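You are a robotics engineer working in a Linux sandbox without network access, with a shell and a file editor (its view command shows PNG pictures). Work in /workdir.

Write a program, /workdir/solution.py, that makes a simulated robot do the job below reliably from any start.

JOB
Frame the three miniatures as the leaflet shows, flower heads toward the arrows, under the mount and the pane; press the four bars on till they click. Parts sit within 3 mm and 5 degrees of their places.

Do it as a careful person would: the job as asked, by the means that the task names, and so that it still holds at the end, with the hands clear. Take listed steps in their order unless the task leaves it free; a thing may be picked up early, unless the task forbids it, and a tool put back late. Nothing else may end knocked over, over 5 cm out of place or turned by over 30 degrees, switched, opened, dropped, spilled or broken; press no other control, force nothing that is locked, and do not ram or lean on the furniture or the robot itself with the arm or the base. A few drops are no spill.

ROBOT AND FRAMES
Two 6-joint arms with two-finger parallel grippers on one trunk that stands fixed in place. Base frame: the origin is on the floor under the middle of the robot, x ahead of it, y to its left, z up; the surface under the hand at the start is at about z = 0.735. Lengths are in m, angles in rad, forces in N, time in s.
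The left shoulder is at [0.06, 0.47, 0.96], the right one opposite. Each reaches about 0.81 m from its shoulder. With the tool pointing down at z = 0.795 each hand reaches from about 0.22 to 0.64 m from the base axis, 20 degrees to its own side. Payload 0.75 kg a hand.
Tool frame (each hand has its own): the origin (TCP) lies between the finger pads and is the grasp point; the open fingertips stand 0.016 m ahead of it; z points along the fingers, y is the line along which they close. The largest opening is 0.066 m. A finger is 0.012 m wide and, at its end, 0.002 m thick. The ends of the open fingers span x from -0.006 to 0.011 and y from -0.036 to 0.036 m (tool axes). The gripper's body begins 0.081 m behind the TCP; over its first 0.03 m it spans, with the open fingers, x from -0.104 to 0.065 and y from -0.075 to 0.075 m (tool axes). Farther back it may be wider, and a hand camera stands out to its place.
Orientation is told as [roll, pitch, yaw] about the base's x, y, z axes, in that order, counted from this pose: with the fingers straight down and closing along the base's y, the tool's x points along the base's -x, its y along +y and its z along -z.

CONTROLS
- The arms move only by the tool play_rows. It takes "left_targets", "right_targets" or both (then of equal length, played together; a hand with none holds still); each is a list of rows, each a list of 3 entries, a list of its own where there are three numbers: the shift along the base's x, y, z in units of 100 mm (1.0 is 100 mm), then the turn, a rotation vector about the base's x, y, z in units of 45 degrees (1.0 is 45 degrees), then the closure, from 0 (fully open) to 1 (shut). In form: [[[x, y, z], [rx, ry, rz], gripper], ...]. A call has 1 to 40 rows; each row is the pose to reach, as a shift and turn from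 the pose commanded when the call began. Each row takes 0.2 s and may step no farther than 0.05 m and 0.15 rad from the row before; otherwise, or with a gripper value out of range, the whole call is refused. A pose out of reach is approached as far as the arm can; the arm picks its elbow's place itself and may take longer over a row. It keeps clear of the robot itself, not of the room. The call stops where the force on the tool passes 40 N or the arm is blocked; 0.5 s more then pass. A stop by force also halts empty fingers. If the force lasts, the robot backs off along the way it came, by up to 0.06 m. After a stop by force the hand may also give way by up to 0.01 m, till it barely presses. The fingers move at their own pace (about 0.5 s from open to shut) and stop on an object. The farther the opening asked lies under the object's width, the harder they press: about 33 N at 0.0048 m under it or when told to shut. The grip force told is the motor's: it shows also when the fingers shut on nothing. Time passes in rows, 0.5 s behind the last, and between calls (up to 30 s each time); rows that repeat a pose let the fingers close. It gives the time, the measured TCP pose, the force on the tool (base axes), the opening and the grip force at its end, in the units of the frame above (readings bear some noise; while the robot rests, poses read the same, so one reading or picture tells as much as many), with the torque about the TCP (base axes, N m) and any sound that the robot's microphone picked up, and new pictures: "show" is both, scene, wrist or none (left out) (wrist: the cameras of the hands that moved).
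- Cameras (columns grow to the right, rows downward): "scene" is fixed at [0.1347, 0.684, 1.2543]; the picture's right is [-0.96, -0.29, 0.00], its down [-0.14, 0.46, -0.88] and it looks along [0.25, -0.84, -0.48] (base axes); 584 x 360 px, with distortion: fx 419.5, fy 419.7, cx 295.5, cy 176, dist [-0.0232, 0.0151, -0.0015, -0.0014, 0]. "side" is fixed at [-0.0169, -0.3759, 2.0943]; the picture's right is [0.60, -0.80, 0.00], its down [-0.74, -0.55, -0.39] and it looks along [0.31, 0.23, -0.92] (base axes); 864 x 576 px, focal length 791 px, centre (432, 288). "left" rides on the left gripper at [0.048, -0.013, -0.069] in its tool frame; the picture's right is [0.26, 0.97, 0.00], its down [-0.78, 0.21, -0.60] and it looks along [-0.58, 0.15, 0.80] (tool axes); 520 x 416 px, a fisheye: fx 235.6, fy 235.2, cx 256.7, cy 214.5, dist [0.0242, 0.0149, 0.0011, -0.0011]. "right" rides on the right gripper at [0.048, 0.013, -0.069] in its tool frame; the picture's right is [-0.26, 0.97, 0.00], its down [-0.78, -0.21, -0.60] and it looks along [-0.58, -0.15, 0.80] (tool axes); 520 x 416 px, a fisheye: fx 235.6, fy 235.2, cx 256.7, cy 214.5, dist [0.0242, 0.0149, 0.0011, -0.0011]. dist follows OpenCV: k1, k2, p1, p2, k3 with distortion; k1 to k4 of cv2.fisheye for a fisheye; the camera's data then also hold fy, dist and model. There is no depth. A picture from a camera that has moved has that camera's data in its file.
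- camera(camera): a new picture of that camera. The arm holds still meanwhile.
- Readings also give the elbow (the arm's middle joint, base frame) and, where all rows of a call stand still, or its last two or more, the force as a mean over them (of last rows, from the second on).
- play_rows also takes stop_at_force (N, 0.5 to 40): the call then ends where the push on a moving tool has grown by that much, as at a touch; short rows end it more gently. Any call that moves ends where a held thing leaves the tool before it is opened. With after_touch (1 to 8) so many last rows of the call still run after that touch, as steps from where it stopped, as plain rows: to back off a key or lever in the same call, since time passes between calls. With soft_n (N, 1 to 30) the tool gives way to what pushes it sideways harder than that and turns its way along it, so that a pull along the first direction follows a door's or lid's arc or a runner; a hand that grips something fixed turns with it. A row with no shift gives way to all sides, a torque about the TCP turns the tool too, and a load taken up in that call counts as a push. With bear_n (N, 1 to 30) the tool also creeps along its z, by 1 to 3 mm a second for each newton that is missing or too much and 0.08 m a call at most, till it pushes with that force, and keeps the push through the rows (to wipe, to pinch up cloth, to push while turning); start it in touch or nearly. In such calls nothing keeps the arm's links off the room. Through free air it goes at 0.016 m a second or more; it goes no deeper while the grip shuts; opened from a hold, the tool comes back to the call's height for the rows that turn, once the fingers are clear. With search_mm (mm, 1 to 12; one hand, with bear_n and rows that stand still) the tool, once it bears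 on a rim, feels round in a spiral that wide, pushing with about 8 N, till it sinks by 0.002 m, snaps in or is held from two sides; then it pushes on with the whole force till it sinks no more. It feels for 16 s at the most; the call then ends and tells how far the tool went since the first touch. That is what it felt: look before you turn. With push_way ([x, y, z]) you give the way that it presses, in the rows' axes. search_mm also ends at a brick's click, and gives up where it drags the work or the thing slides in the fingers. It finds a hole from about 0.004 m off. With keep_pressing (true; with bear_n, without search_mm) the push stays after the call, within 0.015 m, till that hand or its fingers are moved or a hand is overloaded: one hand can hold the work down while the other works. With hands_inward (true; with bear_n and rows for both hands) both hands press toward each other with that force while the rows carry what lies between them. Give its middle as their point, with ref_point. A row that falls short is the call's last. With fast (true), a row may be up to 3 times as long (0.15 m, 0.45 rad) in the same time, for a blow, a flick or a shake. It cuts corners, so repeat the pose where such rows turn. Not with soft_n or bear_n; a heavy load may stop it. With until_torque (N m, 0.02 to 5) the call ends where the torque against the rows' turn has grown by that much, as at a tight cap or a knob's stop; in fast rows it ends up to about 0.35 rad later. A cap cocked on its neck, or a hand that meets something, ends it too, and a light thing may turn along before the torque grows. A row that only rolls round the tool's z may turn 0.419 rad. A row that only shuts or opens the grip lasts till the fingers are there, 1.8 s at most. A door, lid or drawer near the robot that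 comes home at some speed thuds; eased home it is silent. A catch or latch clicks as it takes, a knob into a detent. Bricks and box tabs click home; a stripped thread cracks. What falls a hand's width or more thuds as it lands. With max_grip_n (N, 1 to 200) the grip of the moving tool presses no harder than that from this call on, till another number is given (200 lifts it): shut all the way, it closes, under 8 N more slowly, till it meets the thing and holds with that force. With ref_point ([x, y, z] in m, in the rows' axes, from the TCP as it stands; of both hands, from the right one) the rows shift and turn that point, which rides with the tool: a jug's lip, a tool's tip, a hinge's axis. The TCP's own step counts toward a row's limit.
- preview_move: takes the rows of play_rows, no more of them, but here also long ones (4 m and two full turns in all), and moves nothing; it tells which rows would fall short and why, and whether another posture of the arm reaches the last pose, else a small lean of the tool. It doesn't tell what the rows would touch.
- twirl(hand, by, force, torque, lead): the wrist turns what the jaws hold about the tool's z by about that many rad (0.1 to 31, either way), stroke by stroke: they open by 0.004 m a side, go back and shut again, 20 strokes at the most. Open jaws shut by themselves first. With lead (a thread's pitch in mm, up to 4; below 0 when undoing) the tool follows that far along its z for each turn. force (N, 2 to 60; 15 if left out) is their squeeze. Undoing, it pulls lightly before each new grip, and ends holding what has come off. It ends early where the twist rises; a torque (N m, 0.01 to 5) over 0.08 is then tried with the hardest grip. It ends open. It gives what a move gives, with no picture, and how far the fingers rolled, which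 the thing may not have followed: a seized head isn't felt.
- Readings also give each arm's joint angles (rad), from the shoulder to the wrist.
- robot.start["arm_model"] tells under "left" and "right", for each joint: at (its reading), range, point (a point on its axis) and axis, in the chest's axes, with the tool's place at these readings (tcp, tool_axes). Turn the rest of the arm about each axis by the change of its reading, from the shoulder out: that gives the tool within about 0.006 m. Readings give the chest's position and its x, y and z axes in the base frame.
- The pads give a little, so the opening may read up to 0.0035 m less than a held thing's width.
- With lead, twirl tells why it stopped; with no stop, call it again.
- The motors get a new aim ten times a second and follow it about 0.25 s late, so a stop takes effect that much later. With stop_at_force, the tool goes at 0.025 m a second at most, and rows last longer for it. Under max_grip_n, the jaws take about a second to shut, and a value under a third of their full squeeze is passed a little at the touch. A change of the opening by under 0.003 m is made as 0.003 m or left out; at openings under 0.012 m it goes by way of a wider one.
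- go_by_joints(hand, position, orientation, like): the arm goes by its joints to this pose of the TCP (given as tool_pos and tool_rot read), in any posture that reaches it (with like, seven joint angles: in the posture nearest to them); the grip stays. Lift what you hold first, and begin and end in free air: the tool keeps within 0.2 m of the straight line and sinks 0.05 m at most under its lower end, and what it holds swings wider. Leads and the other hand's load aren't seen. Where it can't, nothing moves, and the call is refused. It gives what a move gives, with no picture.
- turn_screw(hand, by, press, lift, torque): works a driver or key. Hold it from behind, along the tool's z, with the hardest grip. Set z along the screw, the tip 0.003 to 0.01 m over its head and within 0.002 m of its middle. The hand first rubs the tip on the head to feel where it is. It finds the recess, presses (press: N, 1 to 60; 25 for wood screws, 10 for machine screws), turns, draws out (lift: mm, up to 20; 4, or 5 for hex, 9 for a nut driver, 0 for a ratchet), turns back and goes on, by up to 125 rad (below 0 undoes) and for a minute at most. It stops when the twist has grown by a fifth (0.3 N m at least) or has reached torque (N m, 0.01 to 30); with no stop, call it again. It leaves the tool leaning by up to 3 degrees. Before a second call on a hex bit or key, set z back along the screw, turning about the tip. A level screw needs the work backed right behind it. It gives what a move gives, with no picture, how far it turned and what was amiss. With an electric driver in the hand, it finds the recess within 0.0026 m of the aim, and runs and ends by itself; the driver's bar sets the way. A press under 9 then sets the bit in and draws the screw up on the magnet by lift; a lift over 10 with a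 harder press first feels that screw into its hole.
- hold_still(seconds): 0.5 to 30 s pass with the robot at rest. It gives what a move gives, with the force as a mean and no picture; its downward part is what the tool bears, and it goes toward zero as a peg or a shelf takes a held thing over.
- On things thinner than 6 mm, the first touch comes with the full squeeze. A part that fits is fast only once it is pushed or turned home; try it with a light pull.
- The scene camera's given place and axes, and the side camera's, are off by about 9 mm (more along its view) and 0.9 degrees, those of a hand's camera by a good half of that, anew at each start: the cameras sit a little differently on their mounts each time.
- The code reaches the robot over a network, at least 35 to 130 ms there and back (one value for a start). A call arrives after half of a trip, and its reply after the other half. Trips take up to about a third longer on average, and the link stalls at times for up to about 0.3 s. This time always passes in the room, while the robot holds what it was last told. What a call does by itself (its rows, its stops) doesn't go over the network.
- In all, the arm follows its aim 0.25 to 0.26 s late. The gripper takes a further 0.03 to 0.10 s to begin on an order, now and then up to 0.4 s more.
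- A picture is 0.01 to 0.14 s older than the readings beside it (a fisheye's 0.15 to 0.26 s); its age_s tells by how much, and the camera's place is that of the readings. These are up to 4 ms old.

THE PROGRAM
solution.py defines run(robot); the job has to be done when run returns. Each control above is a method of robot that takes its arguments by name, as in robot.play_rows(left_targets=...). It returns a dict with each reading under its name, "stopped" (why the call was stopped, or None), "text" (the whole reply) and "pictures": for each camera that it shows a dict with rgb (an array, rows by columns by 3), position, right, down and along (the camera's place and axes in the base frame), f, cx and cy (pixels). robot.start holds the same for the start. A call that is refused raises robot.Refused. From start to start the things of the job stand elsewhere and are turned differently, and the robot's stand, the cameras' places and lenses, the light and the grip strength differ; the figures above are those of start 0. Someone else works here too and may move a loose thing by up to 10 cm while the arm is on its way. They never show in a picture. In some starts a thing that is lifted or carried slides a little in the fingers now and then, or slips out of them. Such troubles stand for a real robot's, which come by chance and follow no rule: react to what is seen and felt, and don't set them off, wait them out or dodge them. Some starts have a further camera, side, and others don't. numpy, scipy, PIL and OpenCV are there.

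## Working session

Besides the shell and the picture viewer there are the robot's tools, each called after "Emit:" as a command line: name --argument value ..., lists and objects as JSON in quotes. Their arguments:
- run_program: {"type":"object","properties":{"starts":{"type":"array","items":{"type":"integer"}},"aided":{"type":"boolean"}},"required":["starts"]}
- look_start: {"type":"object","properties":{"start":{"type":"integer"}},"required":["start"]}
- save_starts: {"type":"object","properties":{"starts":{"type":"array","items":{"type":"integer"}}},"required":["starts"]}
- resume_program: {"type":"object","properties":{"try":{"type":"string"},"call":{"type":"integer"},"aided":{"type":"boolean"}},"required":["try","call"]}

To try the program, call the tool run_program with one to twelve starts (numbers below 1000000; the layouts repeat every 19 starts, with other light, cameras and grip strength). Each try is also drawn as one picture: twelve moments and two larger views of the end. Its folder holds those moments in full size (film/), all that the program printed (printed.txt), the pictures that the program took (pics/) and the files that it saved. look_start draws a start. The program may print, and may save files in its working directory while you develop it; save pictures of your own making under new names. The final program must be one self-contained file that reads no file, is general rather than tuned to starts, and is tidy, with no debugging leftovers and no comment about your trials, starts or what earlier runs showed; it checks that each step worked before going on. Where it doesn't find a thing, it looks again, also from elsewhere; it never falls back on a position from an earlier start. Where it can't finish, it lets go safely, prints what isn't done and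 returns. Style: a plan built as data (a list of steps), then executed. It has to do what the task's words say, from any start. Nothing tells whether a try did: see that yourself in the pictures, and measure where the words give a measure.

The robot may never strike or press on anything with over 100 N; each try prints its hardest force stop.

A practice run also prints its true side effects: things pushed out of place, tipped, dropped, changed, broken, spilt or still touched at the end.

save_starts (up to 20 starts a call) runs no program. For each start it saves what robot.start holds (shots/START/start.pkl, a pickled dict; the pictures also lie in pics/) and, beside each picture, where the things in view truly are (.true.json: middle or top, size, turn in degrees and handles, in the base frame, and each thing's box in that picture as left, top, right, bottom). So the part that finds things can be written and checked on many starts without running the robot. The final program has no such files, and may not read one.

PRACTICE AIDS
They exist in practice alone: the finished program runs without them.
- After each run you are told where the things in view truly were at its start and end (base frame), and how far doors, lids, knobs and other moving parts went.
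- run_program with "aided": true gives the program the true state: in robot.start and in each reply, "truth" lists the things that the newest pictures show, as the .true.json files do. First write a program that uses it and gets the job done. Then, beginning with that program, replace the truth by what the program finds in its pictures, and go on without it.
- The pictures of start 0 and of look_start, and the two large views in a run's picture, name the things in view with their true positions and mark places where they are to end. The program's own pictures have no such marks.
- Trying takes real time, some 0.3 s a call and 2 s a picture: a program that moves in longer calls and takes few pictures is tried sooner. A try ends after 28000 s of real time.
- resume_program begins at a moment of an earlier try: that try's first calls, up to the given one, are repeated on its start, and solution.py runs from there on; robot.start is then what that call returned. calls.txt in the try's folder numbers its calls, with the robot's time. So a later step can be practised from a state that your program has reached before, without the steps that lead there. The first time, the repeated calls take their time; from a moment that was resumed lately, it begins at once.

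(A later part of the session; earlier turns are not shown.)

Emit:
run_program --starts '[210,211,212,213,214,215,216,217,218,219,220,221]'

```text
start 210: the program ran to its end; ended at 661 s after 563 calls; force stops 0; side effects: none; picture: runs/033_start210/film.png
truly, at the start (base frame, m): triple picture frame middle [0.404, -0.03, 0.751], turned -85.0 degrees; pink cosmos miniature middle [0.327, 0.173, 0.749], turned -83.0 degrees; purple agapanthus miniature middle [0.308, 0.331, 0.749], turned -83.0 degrees; yellow daisy miniature middle [0.318, 0.252, 0.749], turned -83.0 degrees; green window mount middle [0.402, 0.262, 0.75], turned -83.0 degrees; clear pane middle [0.491, 0.272, 0.75], turned -83.0 degrees; long frame bar middle [0.496, -0.154, 0.746], turned 89.0 degrees; long frame bar middle [0.4, -0.317, 0.747], turned -96.0 degrees; short frame bar middle [0.293, -0.298, 0.747], turned 72.0 degrees; short frame bar middle [0.277, -0.182, 0.747], turned -142.0 degrees; board for pictures middle [0.402, 0.262, 0.742], turned -83.0 degrees; leaflet middle [0.622, -0.035, 0.882], turned -90.0 degrees; board for frame bars middle [0.375, -0.314, 0.738], turned -96.0 degrees
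truly, at the end (base frame, m): triple picture frame middle [0.408, -0.026, 0.751], turned -84.0 degrees; pink cosmos miniature middle [0.403, 0.033, 0.752], turned -84.0 degrees; purple agapanthus miniature middle [0.408, -0.025, 0.752], turned -84.0 degrees; yellow daisy miniature middle [0.414, -0.086, 0.752], turned -85.0 degrees; green window mount middle [0.408, -0.025, 0.756], turned -84.0 degrees; clear pane middle [0.408, -0.025, 0.758], turned -84.0 degrees; long frame bar middle [0.372, -0.029, 0.767], turned 96.0 degrees; long frame bar middle [0.445, -0.022, 0.767], turned 96.0 degrees; short frame bar middle [0.399, 0.076, 0.767], turned -84.0 degrees; short frame bar middle [0.418, -0.127, 0.767], turned -84.0 degrees; board for frame bars middle [0.375, -0.314, 0.738], turned -96.0 degrees; board for pictures middle [0.402, 0.262, 0.742], turned -83.0 degrees
Done.

start 211: the program ran to its end; ended at 802 s after 772 calls; force stops 1, the hardest at 40 N; side effects: none; picture: runs/033_start211/film.png
truly, at the start (base frame, m): triple picture frame middle [0.416, -0.122, 0.751], turned -86.0 degrees; pink cosmos miniature middle [0.306, 0.08, 0.749], turned -89.0 degrees; purple agapanthus miniature middle [0.302, 0.24, 0.749], turned -89.0 degrees; yellow daisy miniature middle [0.304, 0.16, 0.749], turned -89.0 degrees; green window mount middle [0.389, 0.162, 0.75], turned -89.0 degrees; clear pane middle [0.479, 0.164, 0.75], turned -89.0 degrees; long frame bar middle [0.553, -0.5, 0.746], turned -129.0 degrees; long frame bar middle [0.425, -0.438, 0.747], turned -93.0 degrees; short frame bar middle [0.289, -0.076, 0.741], turned -170.0 degrees; short frame bar middle [0.323, -0.3, 0.747], turned 102.0 degrees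; leaflet middle [0.616, -0.132, 0.882], turned -91.0 degrees; board for frame bars middle [0.4, -0.437, 0.738], turned -93.0 degrees; board for pictures middle [0.389, 0.162, 0.742], turned -89.0 degrees
truly, at the end (base frame, m): triple picture frame middle [0.414, -0.107, 0.751], turned -86.0 degrees; pink cosmos miniature middle [0.418, -0.166, 0.752], turned -86.0 degrees; purple agapanthus miniature middle [0.414, -0.107, 0.752], turned -87.0 degrees; yellow daisy miniature middle [0.411, -0.047, 0.752], turned -86.0 degrees; green window mount middle [0.414, -0.107, 0.756], turned -87.0 degrees; clear pane middle [0.415, -0.107, 0.758], turned -86.0 degrees; long frame bar middle [0.451, -0.104, 0.767], turned -87.0 degrees; long frame bar middle [0.378, -0.109, 0.767], turned -86.0 degrees; short frame bar middle [0.421, -0.209, 0.767], turned -87.0 degrees; short frame bar middle [0.408, -0.005, 0.767], turned -87.0 degrees; board for frame bars middle [0.4, -0.437, 0.738], turned -93.0 degrees; board for pictures middle [0.389, 0.162, 0.742], turned -89.0 degrees
lay the purple miniature in: the left hand stopped: stopped in row 2 (left hand): the force on the tool passed its limit at 40 N (the readings are from after the stop); the commanded pose is now the measured one
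lay the mount in: the mount slid in the jaws
lay the second short bar in: the second short bar slid in the jaws
Done.

start 212: the program ran to its end; ended at 791 s after 714 calls; force stops 0; side effects: none; picture: runs/033_start212/film.png
truly, at the start (base frame, m): triple picture frame middle [0.52, -0.135, 0.751], turned -90.0 degrees; pink cosmos miniature middle [0.403, 0.057, 0.749], turned -86.0 degrees; purple agapanthus miniature middle [0.392, 0.217, 0.749], turned -86.0 degrees; yellow daisy miniature middle [0.397, 0.137, 0.749], turned -86.0 degrees; green window mount middle [0.482, 0.143, 0.75], turned -86.0 degrees; clear pane middle [0.572, 0.15, 0.75], turned -86.0 degrees; long frame bar middle [0.574, -0.42, 0.747], turned -89.0 degrees; long frame bar middle [0.514, -0.42, 0.747], turned -89.0 degrees; short frame bar middle [0.613, -0.191, 0.741], turned 80.0 degrees; short frame bar middle [0.408, -0.098, 0.741], turned 149.0 degrees; board for pictures middle [0.482, 0.143, 0.742], turned -86.0 degrees; board for frame bars middle [0.489, -0.42, 0.738], turned -89.0 degrees; leaflet middle [0.722, -0.135, 0.882], turned -90.0 degrees
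truly, at the end (base frame, m): triple picture frame middle [0.522, -0.133, 0.751], turned -89.0 degrees; pink cosmos miniature middle [0.522, -0.073, 0.752], turned -90.0 degrees; purple agapanthus miniature middle [0.522, -0.134, 0.752], turned -89.0 degrees; yellow daisy miniature middle [0.523, -0.193, 0.752], turned -89.0 degrees; green window mount middle [0.522, -0.133, 0.756], turned -89.0 degrees; clear pane middle [0.521, -0.134, 0.758], turned -89.0 degrees; long frame bar middle [0.559, -0.133, 0.767], turned -89.0 degrees; long frame bar middle [0.485, -0.134, 0.767], turned -89.0 degrees; short frame bar middle [0.521, -0.031, 0.767], turned 91.0 degrees; short frame bar middle [0.524, -0.235, 0.767], turned 90.0 degrees; board for frame bars middle [0.489, -0.42, 0.738], turned -89.0 degrees
lay the first short bar in: the first short bar slid in the jaws
lay the second short bar in: the second short bar slid in the jaws
Done.

start 213: the program ran to its end; ended at 754 s after 714 calls; force stops 0; side effects: none; picture: runs/033_start213/film.png
truly, at the start (base frame, m): triple picture frame middle [0.496, -0.025, 0.751], turned -92.0 degrees; pink cosmos miniature middle [0.37, 0.168, 0.749], turned -87.0 degrees; purple agapanthus miniature middle [0.362, 0.328, 0.749], turned -87.0 degrees; yellow daisy miniature middle [0.366, 0.248, 0.749], turned -87.0 degrees; green window mount middle [0.451, 0.253, 0.75], turned -87.0 degrees; clear pane middle [0.541, 0.257, 0.75], turned -87.0 degrees; long frame bar middle [0.543, -0.378, 0.747], turned -93.0 degrees; long frame bar middle [0.477, -0.329, 0.747], turned -87.0 degrees; short frame bar middle [0.33, -0.137, 0.741], turned 35.0 degrees; short frame bar middle [0.395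, -0.092, 0.741], turned 141.0 degrees; board for pictures middle [0.451, 0.253, 0.742], turned -87.0 degrees; leaflet middle [0.666, -0.045, 0.882], turned -88.0 degrees; board for frame bars middle [0.452, -0.331, 0.738], turned -87.0 degrees
truly, at the end (base frame, m): triple picture frame middle [0.497, -0.021, 0.751], turned -91.0 degrees; pink cosmos miniature middle [0.497, -0.02, 0.752], turned -91.0 degrees; purple agapanthus miniature middle [0.496, -0.081, 0.752], turned -91.0 degrees; yellow daisy miniature middle [0.497, 0.04, 0.752], turned -91.0 degrees; green window mount middle [0.496, -0.021, 0.756], turned -91.0 degrees; clear pane middle [0.496, -0.02, 0.758], turned -91.0 degrees; long frame bar middle [0.534, -0.021, 0.767], turned -91.0 degrees; long frame bar middle [0.46, -0.02, 0.767], turned 90.0 degrees; short frame bar middle [0.496, -0.123, 0.767], turned 90.0 degrees; short frame bar middle [0.498, 0.081, 0.767], turned 89.0 degrees; board for frame bars middle [0.452, -0.331, 0.738], turned -87.0 degrees; board for pictures middle [0.451, 0.253, 0.742], turned -87.0 degrees
Done.

start 214: the program ran to its end; ended at 697 s after 636 calls; force stops 0; side effects: none; picture: runs/033_start214/film.png
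truly, at the start (base frame, m): triple picture frame middle [0.412, -0.073, 0.751], turned -91.0 degrees; pink cosmos miniature middle [0.31, 0.134, 0.749], turned -94.0 degrees; purple agapanthus miniature middle [0.322, 0.293, 0.749], turned -94.0 degrees; yellow daisy miniature middle [0.316, 0.214, 0.749], turned -94.0 degrees; green window mount middle [0.401, 0.207, 0.75], turned -94.0 degrees; clear pane middle [0.491, 0.2, 0.75], turned -94.0 degrees; long frame bar middle [0.244, -0.378, 0.741], turned 89.0 degrees; long frame bar middle [0.425, -0.37, 0.747], turned -90.0 degrees; short frame bar middle [0.532, -0.37, 0.745], turned -172.0 degrees; short frame bar middle [0.364, -0.287, 0.747], turned -81.0 degrees; board for pictures middle [0.401, 0.207, 0.742], turned -94.0 degrees; leaflet middle [0.615, -0.081, 0.882], turned -89.0 degrees; board for frame bars middle [0.4, -0.37, 0.738], turned -90.0 degrees; leaflet middle [0.624, -0.315, 1.417], turned -90.0 degrees
truly, at the end (base frame, m): triple picture frame middle [0.411, -0.072, 0.751], turned -91.0 degrees; pink cosmos miniature middle [0.409, -0.133, 0.752], turned -91.0 degrees; purple agapanthus miniature middle [0.411, -0.072, 0.752], turned -92.0 degrees; yellow daisy miniature middle [0.412, -0.012, 0.752], turned -91.0 degrees; green window mount middle [0.412, -0.072, 0.756], turned -91.0 degrees; clear pane middle [0.412, -0.073, 0.758], turned -91.0 degrees; long frame bar middle [0.448, -0.073, 0.767], turned -91.0 degrees; long frame bar middle [0.374, -0.071, 0.767], turned -91.0 degrees; short frame bar middle [0.414, 0.03, 0.767], turned 89.0 degrees; short frame bar middle [0.409, -0.174, 0.767], turned 87.0 degrees; board for frame bars middle [0.4, -0.37, 0.738], turned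 -90.0 degrees; board for pictures middle [0.401, 0.207, 0.742], turned -94.0 degrees
lay the second long bar in: the second long bar slid in the jaws
Done.

start 215: the program ran to its end; ended at 1007 s after 451 calls; force stops 0; side effects: none; picture: runs/033_start215/film.png
truly, at the start (base frame, m): triple picture frame middle [0.501, -0.076, 0.751], turned -96.0 degrees; pink cosmos miniature middle [0.428, 0.127, 0.749], turned -86.0 degrees; purple agapanthus miniature middle [0.416, 0.287, 0.749], turned -86.0 degrees; yellow daisy miniature middle [0.422, 0.207, 0.749], turned -86.0 degrees; green window mount middle [0.507, 0.213, 0.75], turned -86.0 degrees; clear pane middle [0.597, 0.219, 0.75], turned -86.0 degrees; long frame bar middle [0.604, -0.431, 0.747], turned -127.0 degrees; long frame bar middle [0.508, -0.378, 0.747], turned -92.0 degrees; short frame bar middle [0.403, -0.395, 0.747], turned -131.0 degrees; short frame bar middle [0.604, -0.156, 0.741], turned 101.0 degrees; board for pictures middle [0.507, 0.213, 0.742], turned -86.0 degrees; board for frame bars middle [0.483, -0.378, 0.738], turned -92.0 degrees; leaflet middle [0.722, -0.085, 0.882], turned -90.0 degrees
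truly, at the end (base frame, m): triple picture frame middle [0.501, -0.076, 0.751], turned -96.0 degrees; pink cosmos miniature middle [0.506, -0.015, 0.752], turned -96.0 degrees; purple agapanthus miniature middle [0.424, 0.226, 0.755], turned -96.0 degrees; yellow daisy miniature middle [0.422, 0.207, 0.749], turned -86.0 degrees; green window mount middle [0.507, 0.213, 0.75], turned -86.0 degrees; clear pane middle [0.597, 0.219, 0.75], turned -86.0 degrees; long frame bar middle [0.604, -0.431, 0.747], turned -127.0 degrees; long frame bar middle [0.508, -0.378, 0.747], turned -92.0 degrees; short frame bar middle [0.403, -0.395, 0.747], turned -131.0 degrees; short frame bar middle [0.604, -0.156, 0.741], turned 101.0 degrees; board for frame bars middle [0.483, -0.378, 0.738], turned -92.0 degrees; board for pictures middle [0.507, 0.213, 0.742], turned -86.0 degrees
lay the purple miniature in: the purple miniature slipped out of the left hand
find the parts: not found: purple miniature
find the parts: not found: purple miniature
find the parts: not found: purple miniature
Not done: find the parts; lay the purple miniature in; lay the yellow miniature in; lay the mount in; lay the pane in; feel that the pane lies flat; lay the first long bar in; press the first long bar on; lay the second long bar in; press the second long bar on; lay the first short bar in; press the first short bar on; lay the second short bar in; press the second short bar on

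start 216: the program ran to its end; ended at 738 s after 615 calls; force stops 0; side effects: none; picture: runs/033_start216/film.png
truly, at the start (base frame, m): triple picture frame middle [0.473, 0.077, 0.751], turned -95.0 degrees; pink cosmos miniature middle [0.38, 0.283, 0.749], turned -85.0 degrees; purple agapanthus miniature middle [0.366, 0.442, 0.749], turned -85.0 degrees; yellow daisy miniature middle [0.373, 0.363, 0.749], turned -85.0 degrees; green window mount middle [0.458, 0.37, 0.75], turned -85.0 degrees; clear pane middle [0.547, 0.377, 0.75], turned -85.0 degrees; long frame bar middle [0.617, -0.18, 0.746], turned -179.0 degrees; long frame bar middle [0.475, -0.22, 0.747], turned -90.0 degrees; short frame bar middle [0.307, -0.222, 0.745], turned 113.0 degrees; short frame bar middle [0.324, 0.022, 0.741], turned 156.0 degrees; board for pictures middle [0.458, 0.37, 0.742], turned -85.0 degrees; board for frame bars middle [0.45, -0.22, 0.738], turned -90.0 degrees; leaflet middle [0.672, 0.065, 0.882], turned -90.0 degrees
truly, at the end (base frame, m): triple picture frame middle [0.476, 0.075, 0.751], turned -96.0 degrees; pink cosmos miniature middle [0.482, 0.134, 0.752], turned -96.0 degrees; purple agapanthus miniature middle [0.475, 0.075, 0.752], turned -96.0 degrees; yellow daisy miniature middle [0.469, 0.016, 0.752], turned -96.0 degrees; green window mount middle [0.476, 0.074, 0.756], turned 84.0 degrees; clear pane middle [0.475, 0.075, 0.758], turned -96.0 degrees; long frame bar middle [0.512, 0.071, 0.767], turned -96.0 degrees; long frame bar middle [0.439, 0.079, 0.767], turned -96.0 degrees; short frame bar middle [0.465, -0.027, 0.767], turned -96.0 degrees; short frame bar middle [0.486, 0.176, 0.767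], turned -96.0 degrees; board for pictures middle [0.458, 0.37, 0.742], turned -85.0 degrees; board for frame bars middle [0.45, -0.22, 0.738], turned -90.0 degrees
lay the second long bar in: the second long bar is not where it was
Done.

start 217: the program ran to its end; ended at 916 s after 846 calls; force stops 0; side effects: none; picture: runs/033_start217/film.png
truly, at the start (base frame, m): triple picture frame middle [0.395, 0.066, 0.751], turned -88.0 degrees; pink cosmos miniature middle [0.308, 0.275, 0.749], turned -85.0 degrees; purple agapanthus miniature middle [0.293, 0.435, 0.749], turned -85.0 degrees; yellow daisy miniature middle [0.3, 0.355, 0.749], turned -85.0 degrees; green window mount middle [0.385, 0.363, 0.75], turned -85.0 degrees; clear pane middle [0.475, 0.372, 0.75], turned -85.0 degrees; long frame bar middle [0.248, -0.218, 0.741], turned 92.0 degrees; long frame bar middle [0.425, -0.22, 0.747], turned -90.0 degrees; short frame bar middle [0.48, -0.104, 0.747], turned -122.0 degrees; short frame bar middle [0.498, -0.198, 0.747], turned 100.0 degrees; board for pictures middle [0.385, 0.363, 0.742], turned -85.0 degrees; board for frame bars middle [0.4, -0.22, 0.738], turned -90.0 degrees; leaflet middle [0.622, 0.065, 0.882], turned -90.0 degrees
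truly, at the end (base frame, m): triple picture frame middle [0.398, 0.063, 0.751], turned -88.0 degrees; pink cosmos miniature middle [0.396, 0.123, 0.752], turned -88.0 degrees; purple agapanthus miniature middle [0.398, 0.063, 0.752], turned -88.0 degrees; yellow daisy miniature middle [0.401, 0.002, 0.752], turned -88.0 degrees; green window mount middle [0.399, 0.063, 0.756], turned 92.0 degrees; clear pane middle [0.398, 0.062, 0.758], turned 92.0 degrees; long frame bar middle [0.361, 0.061, 0.767], turned 92.0 degrees; long frame bar middle [0.435, 0.064, 0.767], turned -88.0 degrees; short frame bar middle [0.402, -0.039, 0.767], turned -88.0 degrees; short frame bar middle [0.394, 0.165, 0.767], turned -88.0 degrees; board for pictures middle [0.385, 0.363, 0.742], turned -85.0 degrees; board for frame bars middle [0.4, -0.22, 0.738], turned -90.0 degrees
lay the first long bar in: the right hand stopped: it could not reach its goal
lay the first long bar in: the right hand stopped: it could not reach its goal
lay the first long bar in: the right hand stopped: it could not reach its goal
lay the second long bar in: the second long bar slipped out of the right hand
lay the second short bar in: the second short bar slid in the jaws
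lay the second short bar in: the second short bar slid in the jaws
lay the second short bar in: the second short bar slid in the jaws
lay the second short bar in: the second short bar slid in the jaws
lay the second short bar in: the second short bar slid in the jaws
lay the second short bar in: the second short bar slid in the jaws
Done.

start 218: the program ran to its end; ended at 282 s after 183 calls; force stops 0; side effects: none; picture: runs/033_start218/film.png
truly, at the start (base frame, m): triple picture frame middle [0.344, 0.055, 0.751], turned -98.0 degrees; pink cosmos miniature middle [0.253, 0.272, 0.749], turned -90.0 degrees; purple agapanthus miniature middle [0.253, 0.432, 0.749], turned -90.0 degrees; yellow daisy miniature middle [0.253, 0.352, 0.749], turned -90.0 degrees; green window mount middle [0.338, 0.352, 0.75], turned -90.0 degrees; clear pane middle [0.428, 0.352, 0.75], turned -90.0 degrees; long frame bar middle [0.422, -0.224, 0.747], turned -86.0 degrees; long frame bar middle [0.362, -0.228, 0.747], turned -86.0 degrees; short frame bar middle [0.461, 0.045, 0.741], turned 67.0 degrees; short frame bar middle [0.225, -0.227, 0.747], turned 125.0 degrees; leaflet middle [0.57, 0.058, 0.882], turned -90.0 degrees; board for pictures middle [0.338, 0.352, 0.742], turned -90.0 degrees; board for frame bars middle [0.337, -0.23, 0.738], turned -86.0 degrees
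truly, at the end (base frame, m): triple picture frame middle [0.343, 0.056, 0.751], turned -98.0 degrees; pink cosmos miniature middle [0.351, 0.115, 0.752], turned -98.0 degrees; purple agapanthus miniature middle [0.343, 0.056, 0.752], turned -98.0 degrees; yellow daisy miniature middle [0.253, 0.352, 0.749], turned -90.0 degrees; green window mount middle [0.338, 0.352, 0.75], turned -90.0 degrees; clear pane middle [0.428, 0.352, 0.75], turned -90.0 degrees; long frame bar middle [0.422, -0.224, 0.747], turned -86.0 degrees; long frame bar middle [0.362, -0.228, 0.747], turned -86.0 degrees; short frame bar middle [0.461, 0.045, 0.741], turned 67.0 degrees; short frame bar middle [0.225, -0.227, 0.747], turned 125.0 degrees; board for pictures middle [0.338, 0.352, 0.742], turned -90.0 degrees; board for frame bars middle [0.337, -0.23, 0.738], turned -86.0 degrees
lay the yellow miniature in: there is no way to bring the yellow miniature to its place
lay the yellow miniature in: there is no way to bring the yellow miniature to its place
lay the yellow miniature in: there is no way to bring the yellow miniature to its place
lay the yellow miniature in: there is no way to bring the yellow miniature to its place
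lay the yellow miniature in: there is no way to bring the yellow miniature to its place
lay the yellow miniature in: there is no way to bring the yellow miniature to its place
lay the yellow miniature in: there is no way to bring the yellow miniature to its place
lay the yellow miniature in: there is no way to bring the yellow miniature to its place
free what cannot be taken up: no hand gets there
lay the yellow miniature in: there is no way to bring the yellow miniature to its place
lay the yellow miniature in: there is no way to bring the yellow miniature to its place
lay the yellow miniature in: there is no way to bring the yellow miniature to its place
free what cannot be taken up: no hand gets there
lay the yellow miniature in: there is no way to bring the yellow miniature to its place
lay the yellow miniature in: there is no way to bring the yellow miniature to its place
lay the yellow miniature in: there is no way to bring the yellow miniature to its place
free what cannot be taken up: no hand gets there
lay the yellow miniature in: there is no way to bring the yellow miniature to its place
lay the yellow miniature in: there is no way to bring the yellow miniature to its place
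lay the yellow miniature in: there is no way to bring the yellow miniature to its place
free what cannot be taken up: no hand gets there
lay the yellow miniature in: there is no way to bring the yellow miniature to its place
Not done: lay the yellow miniature in; lay the mount in; lay the pane in; feel that the pane lies flat; lay the first long bar in; press the first long bar on; lay the second long bar in; press the second long bar on; lay the first short bar in; press the first short bar on; lay the second short bar in; press the second short bar on

start 219: the program ran to its end; ended at 985 s after 790 calls; force stops 0; side effects: none; picture: runs/033_start219/film.png
truly, at the start (base frame, m): triple picture frame middle [0.361, 0.064, 0.751], turned -94.0 degrees; pink cosmos miniature middle [0.23, 0.281, 0.749], turned -96.0 degrees; purple agapanthus miniature middle [0.247, 0.44, 0.749], turned -96.0 degrees; yellow daisy miniature middle [0.239, 0.36, 0.749], turned -96.0 degrees; green window mount middle [0.323, 0.352, 0.75], turned -96.0 degrees; clear pane middle [0.413, 0.342, 0.75], turned -96.0 degrees; long frame bar middle [0.519, -0.287, 0.745], turned -63.0 degrees; long frame bar middle [0.373, -0.238, 0.747], turned -88.0 degrees; short frame bar middle [0.459, 0.014, 0.741], turned -16.0 degrees; short frame bar middle [0.322, -0.175, 0.747], turned -33.0 degrees; board for pictures middle [0.323, 0.352, 0.742], turned -96.0 degrees; board for frame bars middle [0.349, -0.239, 0.738], turned -88.0 degrees; leaflet middle [0.559, 0.083, 0.882], turned -90.0 degrees
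truly, at the end (base frame, m): triple picture frame middle [0.364, 0.062, 0.751], turned -95.0 degrees; pink cosmos miniature middle [0.369, 0.123, 0.752], turned -95.0 degrees; purple agapanthus miniature middle [0.364, 0.063, 0.752], turned -95.0 degrees; yellow daisy miniature middle [0.359, 0.002, 0.752], turned -95.0 degrees; green window mount middle [0.364, 0.062, 0.756], turned -95.0 degrees; clear pane middle [0.365, 0.062, 0.758], turned 85.0 degrees; long frame bar middle [0.401, 0.059, 0.767], turned 85.0 degrees; long frame bar middle [0.327, 0.066, 0.767], turned 85.0 degrees; short frame bar middle [0.373, 0.164, 0.767], turned 85.0 degrees; short frame bar middle [0.356, -0.039, 0.767], turned -95.0 degrees; board for pictures middle [0.323, 0.352, 0.742], turned -96.0 degrees; board for frame bars middle [0.349, -0.239, 0.738], turned -88.0 degrees
lay the second long bar in: the right hand has no clear way to its goal
lay the second long bar in: the right hand has no clear way to its goal
lay the second long bar in: the right hand has no clear way to its goal
Done.

start 220: the program ran to its end; ended at 921 s after 853 calls; force stops 0; side effects: none; picture: runs/033_start220/film.png
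truly, at the start (base frame, m): triple picture frame middle [0.491, -0.13, 0.751], turned -107.0 degrees; pink cosmos miniature middle [0.425, 0.075, 0.749], turned -89.0 degrees; purple agapanthus miniature middle [0.422, 0.235, 0.749], turned -89.0 degrees; yellow daisy miniature middle [0.424, 0.155, 0.749], turned -89.0 degrees; green window mount middle [0.509, 0.157, 0.75], turned -89.0 degrees; clear pane middle [0.599, 0.158, 0.75], turned -89.0 degrees; long frame bar middle [0.54, -0.487, 0.747], turned 90.0 degrees; long frame bar middle [0.503, -0.422, 0.747], turned -93.0 degrees; short frame bar middle [0.442, -0.491, 0.747], turned -137.0 degrees; short frame bar middle [0.36, -0.315, 0.747], turned -126.0 degrees; board for pictures middle [0.509, 0.157, 0.742], turned -89.0 degrees; leaflet middle [0.716, -0.11, 0.882], turned -90.0 degrees; board for frame bars middle [0.478, -0.421, 0.738], turned -93.0 degrees
truly, at the end (base frame, m): triple picture frame middle [0.492, -0.129, 0.751], turned -107.0 degrees; pink cosmos miniature middle [0.509, -0.072, 0.752], turned -107.0 degrees; purple agapanthus miniature middle [0.492, -0.128, 0.752], turned -107.0 degrees; yellow daisy miniature middle [0.474, -0.186, 0.752], turned -107.0 degrees; green window mount middle [0.491, -0.129, 0.756], turned -107.0 degrees; clear pane middle [0.492, -0.13, 0.758], turned -107.0 degrees; long frame bar middle [0.527, -0.139, 0.767], turned -107.0 degrees; long frame bar middle [0.456, -0.118, 0.767], turned 73.0 degrees; short frame bar middle [0.522, -0.031, 0.767], turned 73.0 degrees; short frame bar middle [0.462, -0.226, 0.767], turned -107.0 degrees; board for frame bars middle [0.478, -0.421, 0.738], turned -93.0 degrees; board for pictures middle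 [0.509, 0.156, 0.742], turned -89.0 degrees
lay the yellow miniature in: the yellow miniature slid in the jaws
lay the first long bar in: the first long bar slipped out of the right hand
lay the first long bar in: the first long bar slipped out of the right hand
lay the second short bar in: the second short bar slid in the jaws
Done.

start 221: the program ran to its end; ended at 677 s after 588 calls; force stops 0; side effects: none; picture: runs/033_start221/film.png
truly, at the start (base frame, m): triple picture frame middle [0.445, -0.088, 0.751], turned -82.0 degrees; pink cosmos miniature middle [0.331, 0.122, 0.749], turned -87.0 degrees; purple agapanthus miniature middle [0.323, 0.281, 0.749], turned -87.0 degrees; yellow daisy miniature middle [0.327, 0.202, 0.749], turned -87.0 degrees; green window mount middle [0.412, 0.206, 0.75], turned -87.0 degrees; clear pane middle [0.501, 0.211, 0.75], turned -87.0 degrees; long frame bar middle [0.535, -0.439, 0.746], turned -172.0 degrees; long frame bar middle [0.395, -0.396, 0.747], turned -92.0 degrees; short frame bar middle [0.292, -0.054, 0.741], turned -27.0 degrees; short frame bar middle [0.321, -0.448, 0.747], turned -47.0 degrees; board for pictures middle [0.412, 0.206, 0.742], turned -87.0 degrees; board for frame bars middle [0.37, -0.395, 0.738], turned -92.0 degrees; leaflet middle [0.622, -0.085, 0.882], turned -90.0 degrees
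truly, at the end (base frame, m): triple picture frame middle [0.447, -0.085, 0.751], turned -82.0 degrees; pink cosmos miniature middle [0.448, -0.085, 0.752], turned -82.0 degrees; purple agapanthus miniature middle [0.456, -0.145, 0.752], turned -82.0 degrees; yellow daisy miniature middle [0.438, -0.025, 0.752], turned -82.0 degrees; green window mount middle [0.447, -0.085, 0.756], turned -82.0 degrees; clear pane middle [0.447, -0.086, 0.758], turned -82.0 degrees; long frame bar middle [0.484, -0.08, 0.767], turned -82.0 degrees; long frame bar middle [0.411, -0.091, 0.767], turned -82.0 degrees; short frame bar middle [0.462, -0.186, 0.767], turned 98.0 degrees; short frame bar middle [0.433, 0.016, 0.767], turned 98.0 degrees; board for frame bars middle [0.37, -0.395, 0.738], turned -92.0 degrees; board for pictures middle [0.412, 0.206, 0.742], turned -87.0 degrees
lay the first long bar in: the first long bar is not where it was
Done.
```

View /workdir/runs/033_start215/film.png

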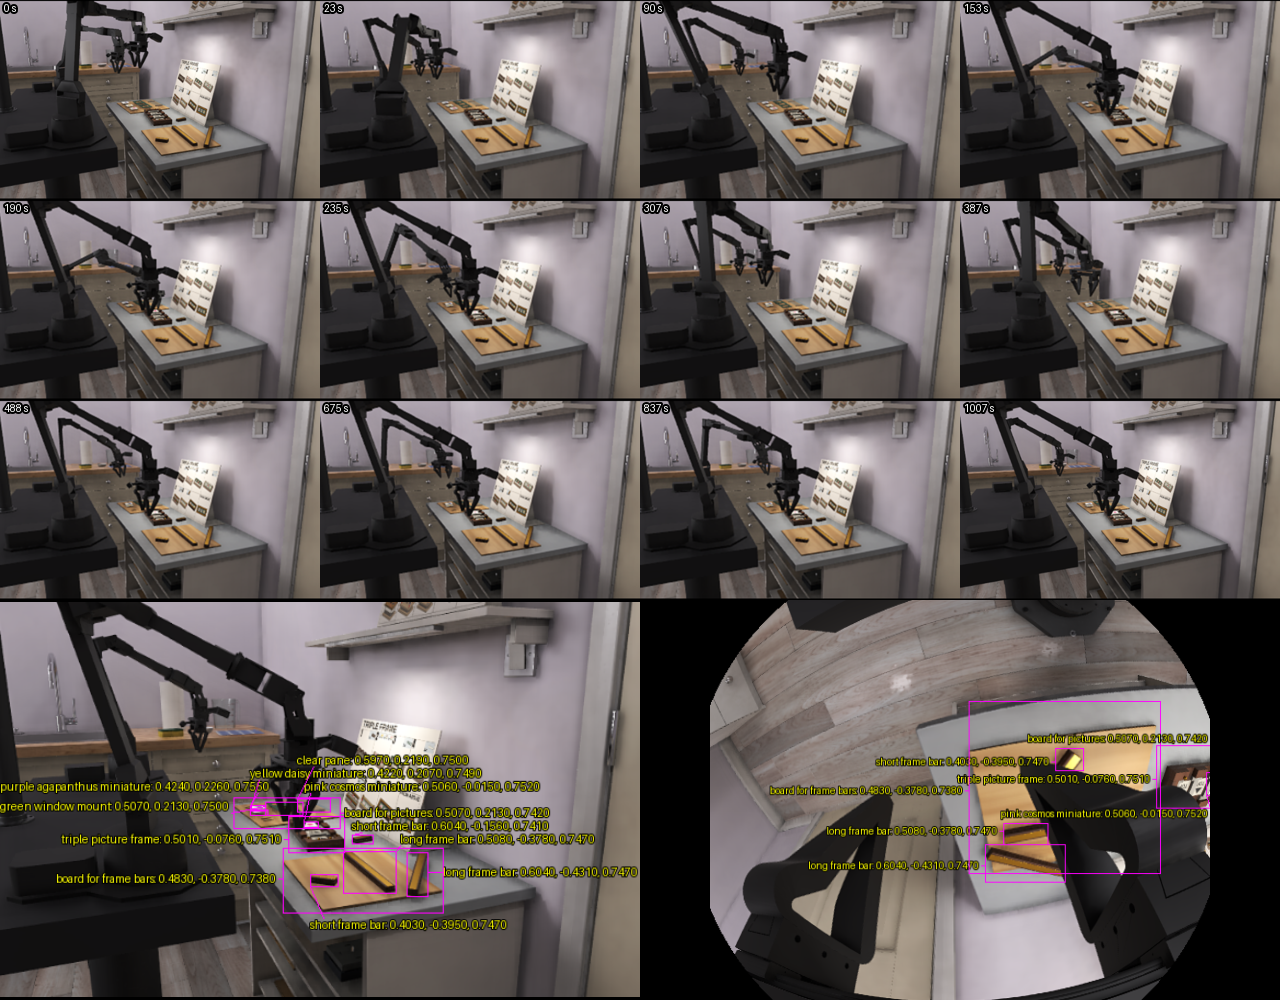

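View /workdir/runs/033_start218/film.png

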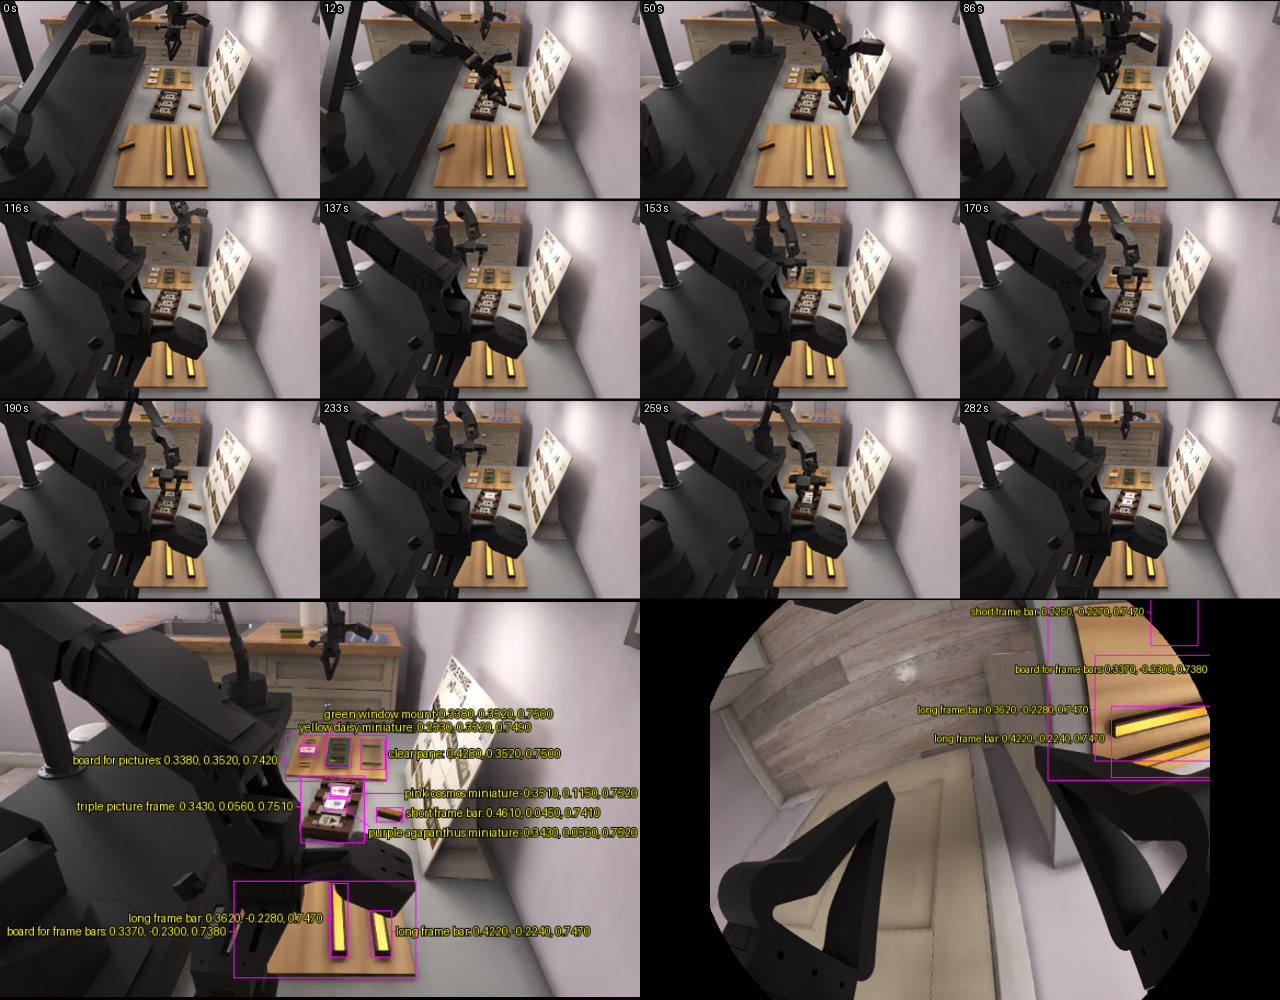

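```bash
cd /workdir; cp solution.py w/final_033.py; mkdir -p w/old9; cp src/*.py w/old9/; wc -l src/*.py; ls w; nproc
```

```text
   120 src/a_geom.py
   281 src/b_shapes.py
   286 src/c_track.py
   145 src/d_arm.py
   269 src/e_scene.py
   263 src/f_things.py
    84 src/g_move.py
   210 src/h_plan.py
   303 src/i_skills.py
   287 src/j_job.py
  2248 total
a.png
a0.png
an1.py
an2.py
b.png
ba.py
ba1.py
base0.py
cam.py
d0.py
dbg.py
dev.py
drop.py
ed.py
eyes.pkl
f1.py
f2.py
f3.py
f4.py
f5.py
f6.py
f7.py
f8.py
final_027.py
final_033.py
fing.pkl
fr1.py
fr2.py
fr3.py
fr4.py
fr5.py
fr6.py
fr7.py
frD.pkl
frS.pkl
g1.py
g2.py
hb.pkl
hb0.py
hb1.py
k1.py
k10.py
k11.py
k2.py
k3.py
k4.py
k5.py
k6.py
k7.py
k8.py
k9.py
kin.pkl
kin.py
lg.sh
lk.py
mk.sh
mont.py
mv.py
mv2.py
mv3.py
o1.txt
old
old2
old3
old4
old5
old6
old7
old8
old9
p1.py
p1a.txt
p1b.txt
p1n.py
p2.py
pl.sh
plot.py
res124.py
s1.py
s2.py
s3.py
sb.py
sb2.py
scenes.png
sec.sh
side0.png
side1.png
side2.png
side3.png
st.py
t1.py
t2.py
truth.txt
u0.py
u1.py
u2.py
u3.py
u4.py
wl.py
x1.py
x10.py
x11.py
x12.py
x13.py
x2.py
x3.py
x4.py
x5.py
x6.py
x7.py
x8.py
x9.py
y1.py
y2.py
y3.py
y4.py
y4a.txt
y4b.txt
zoom.py
2
```

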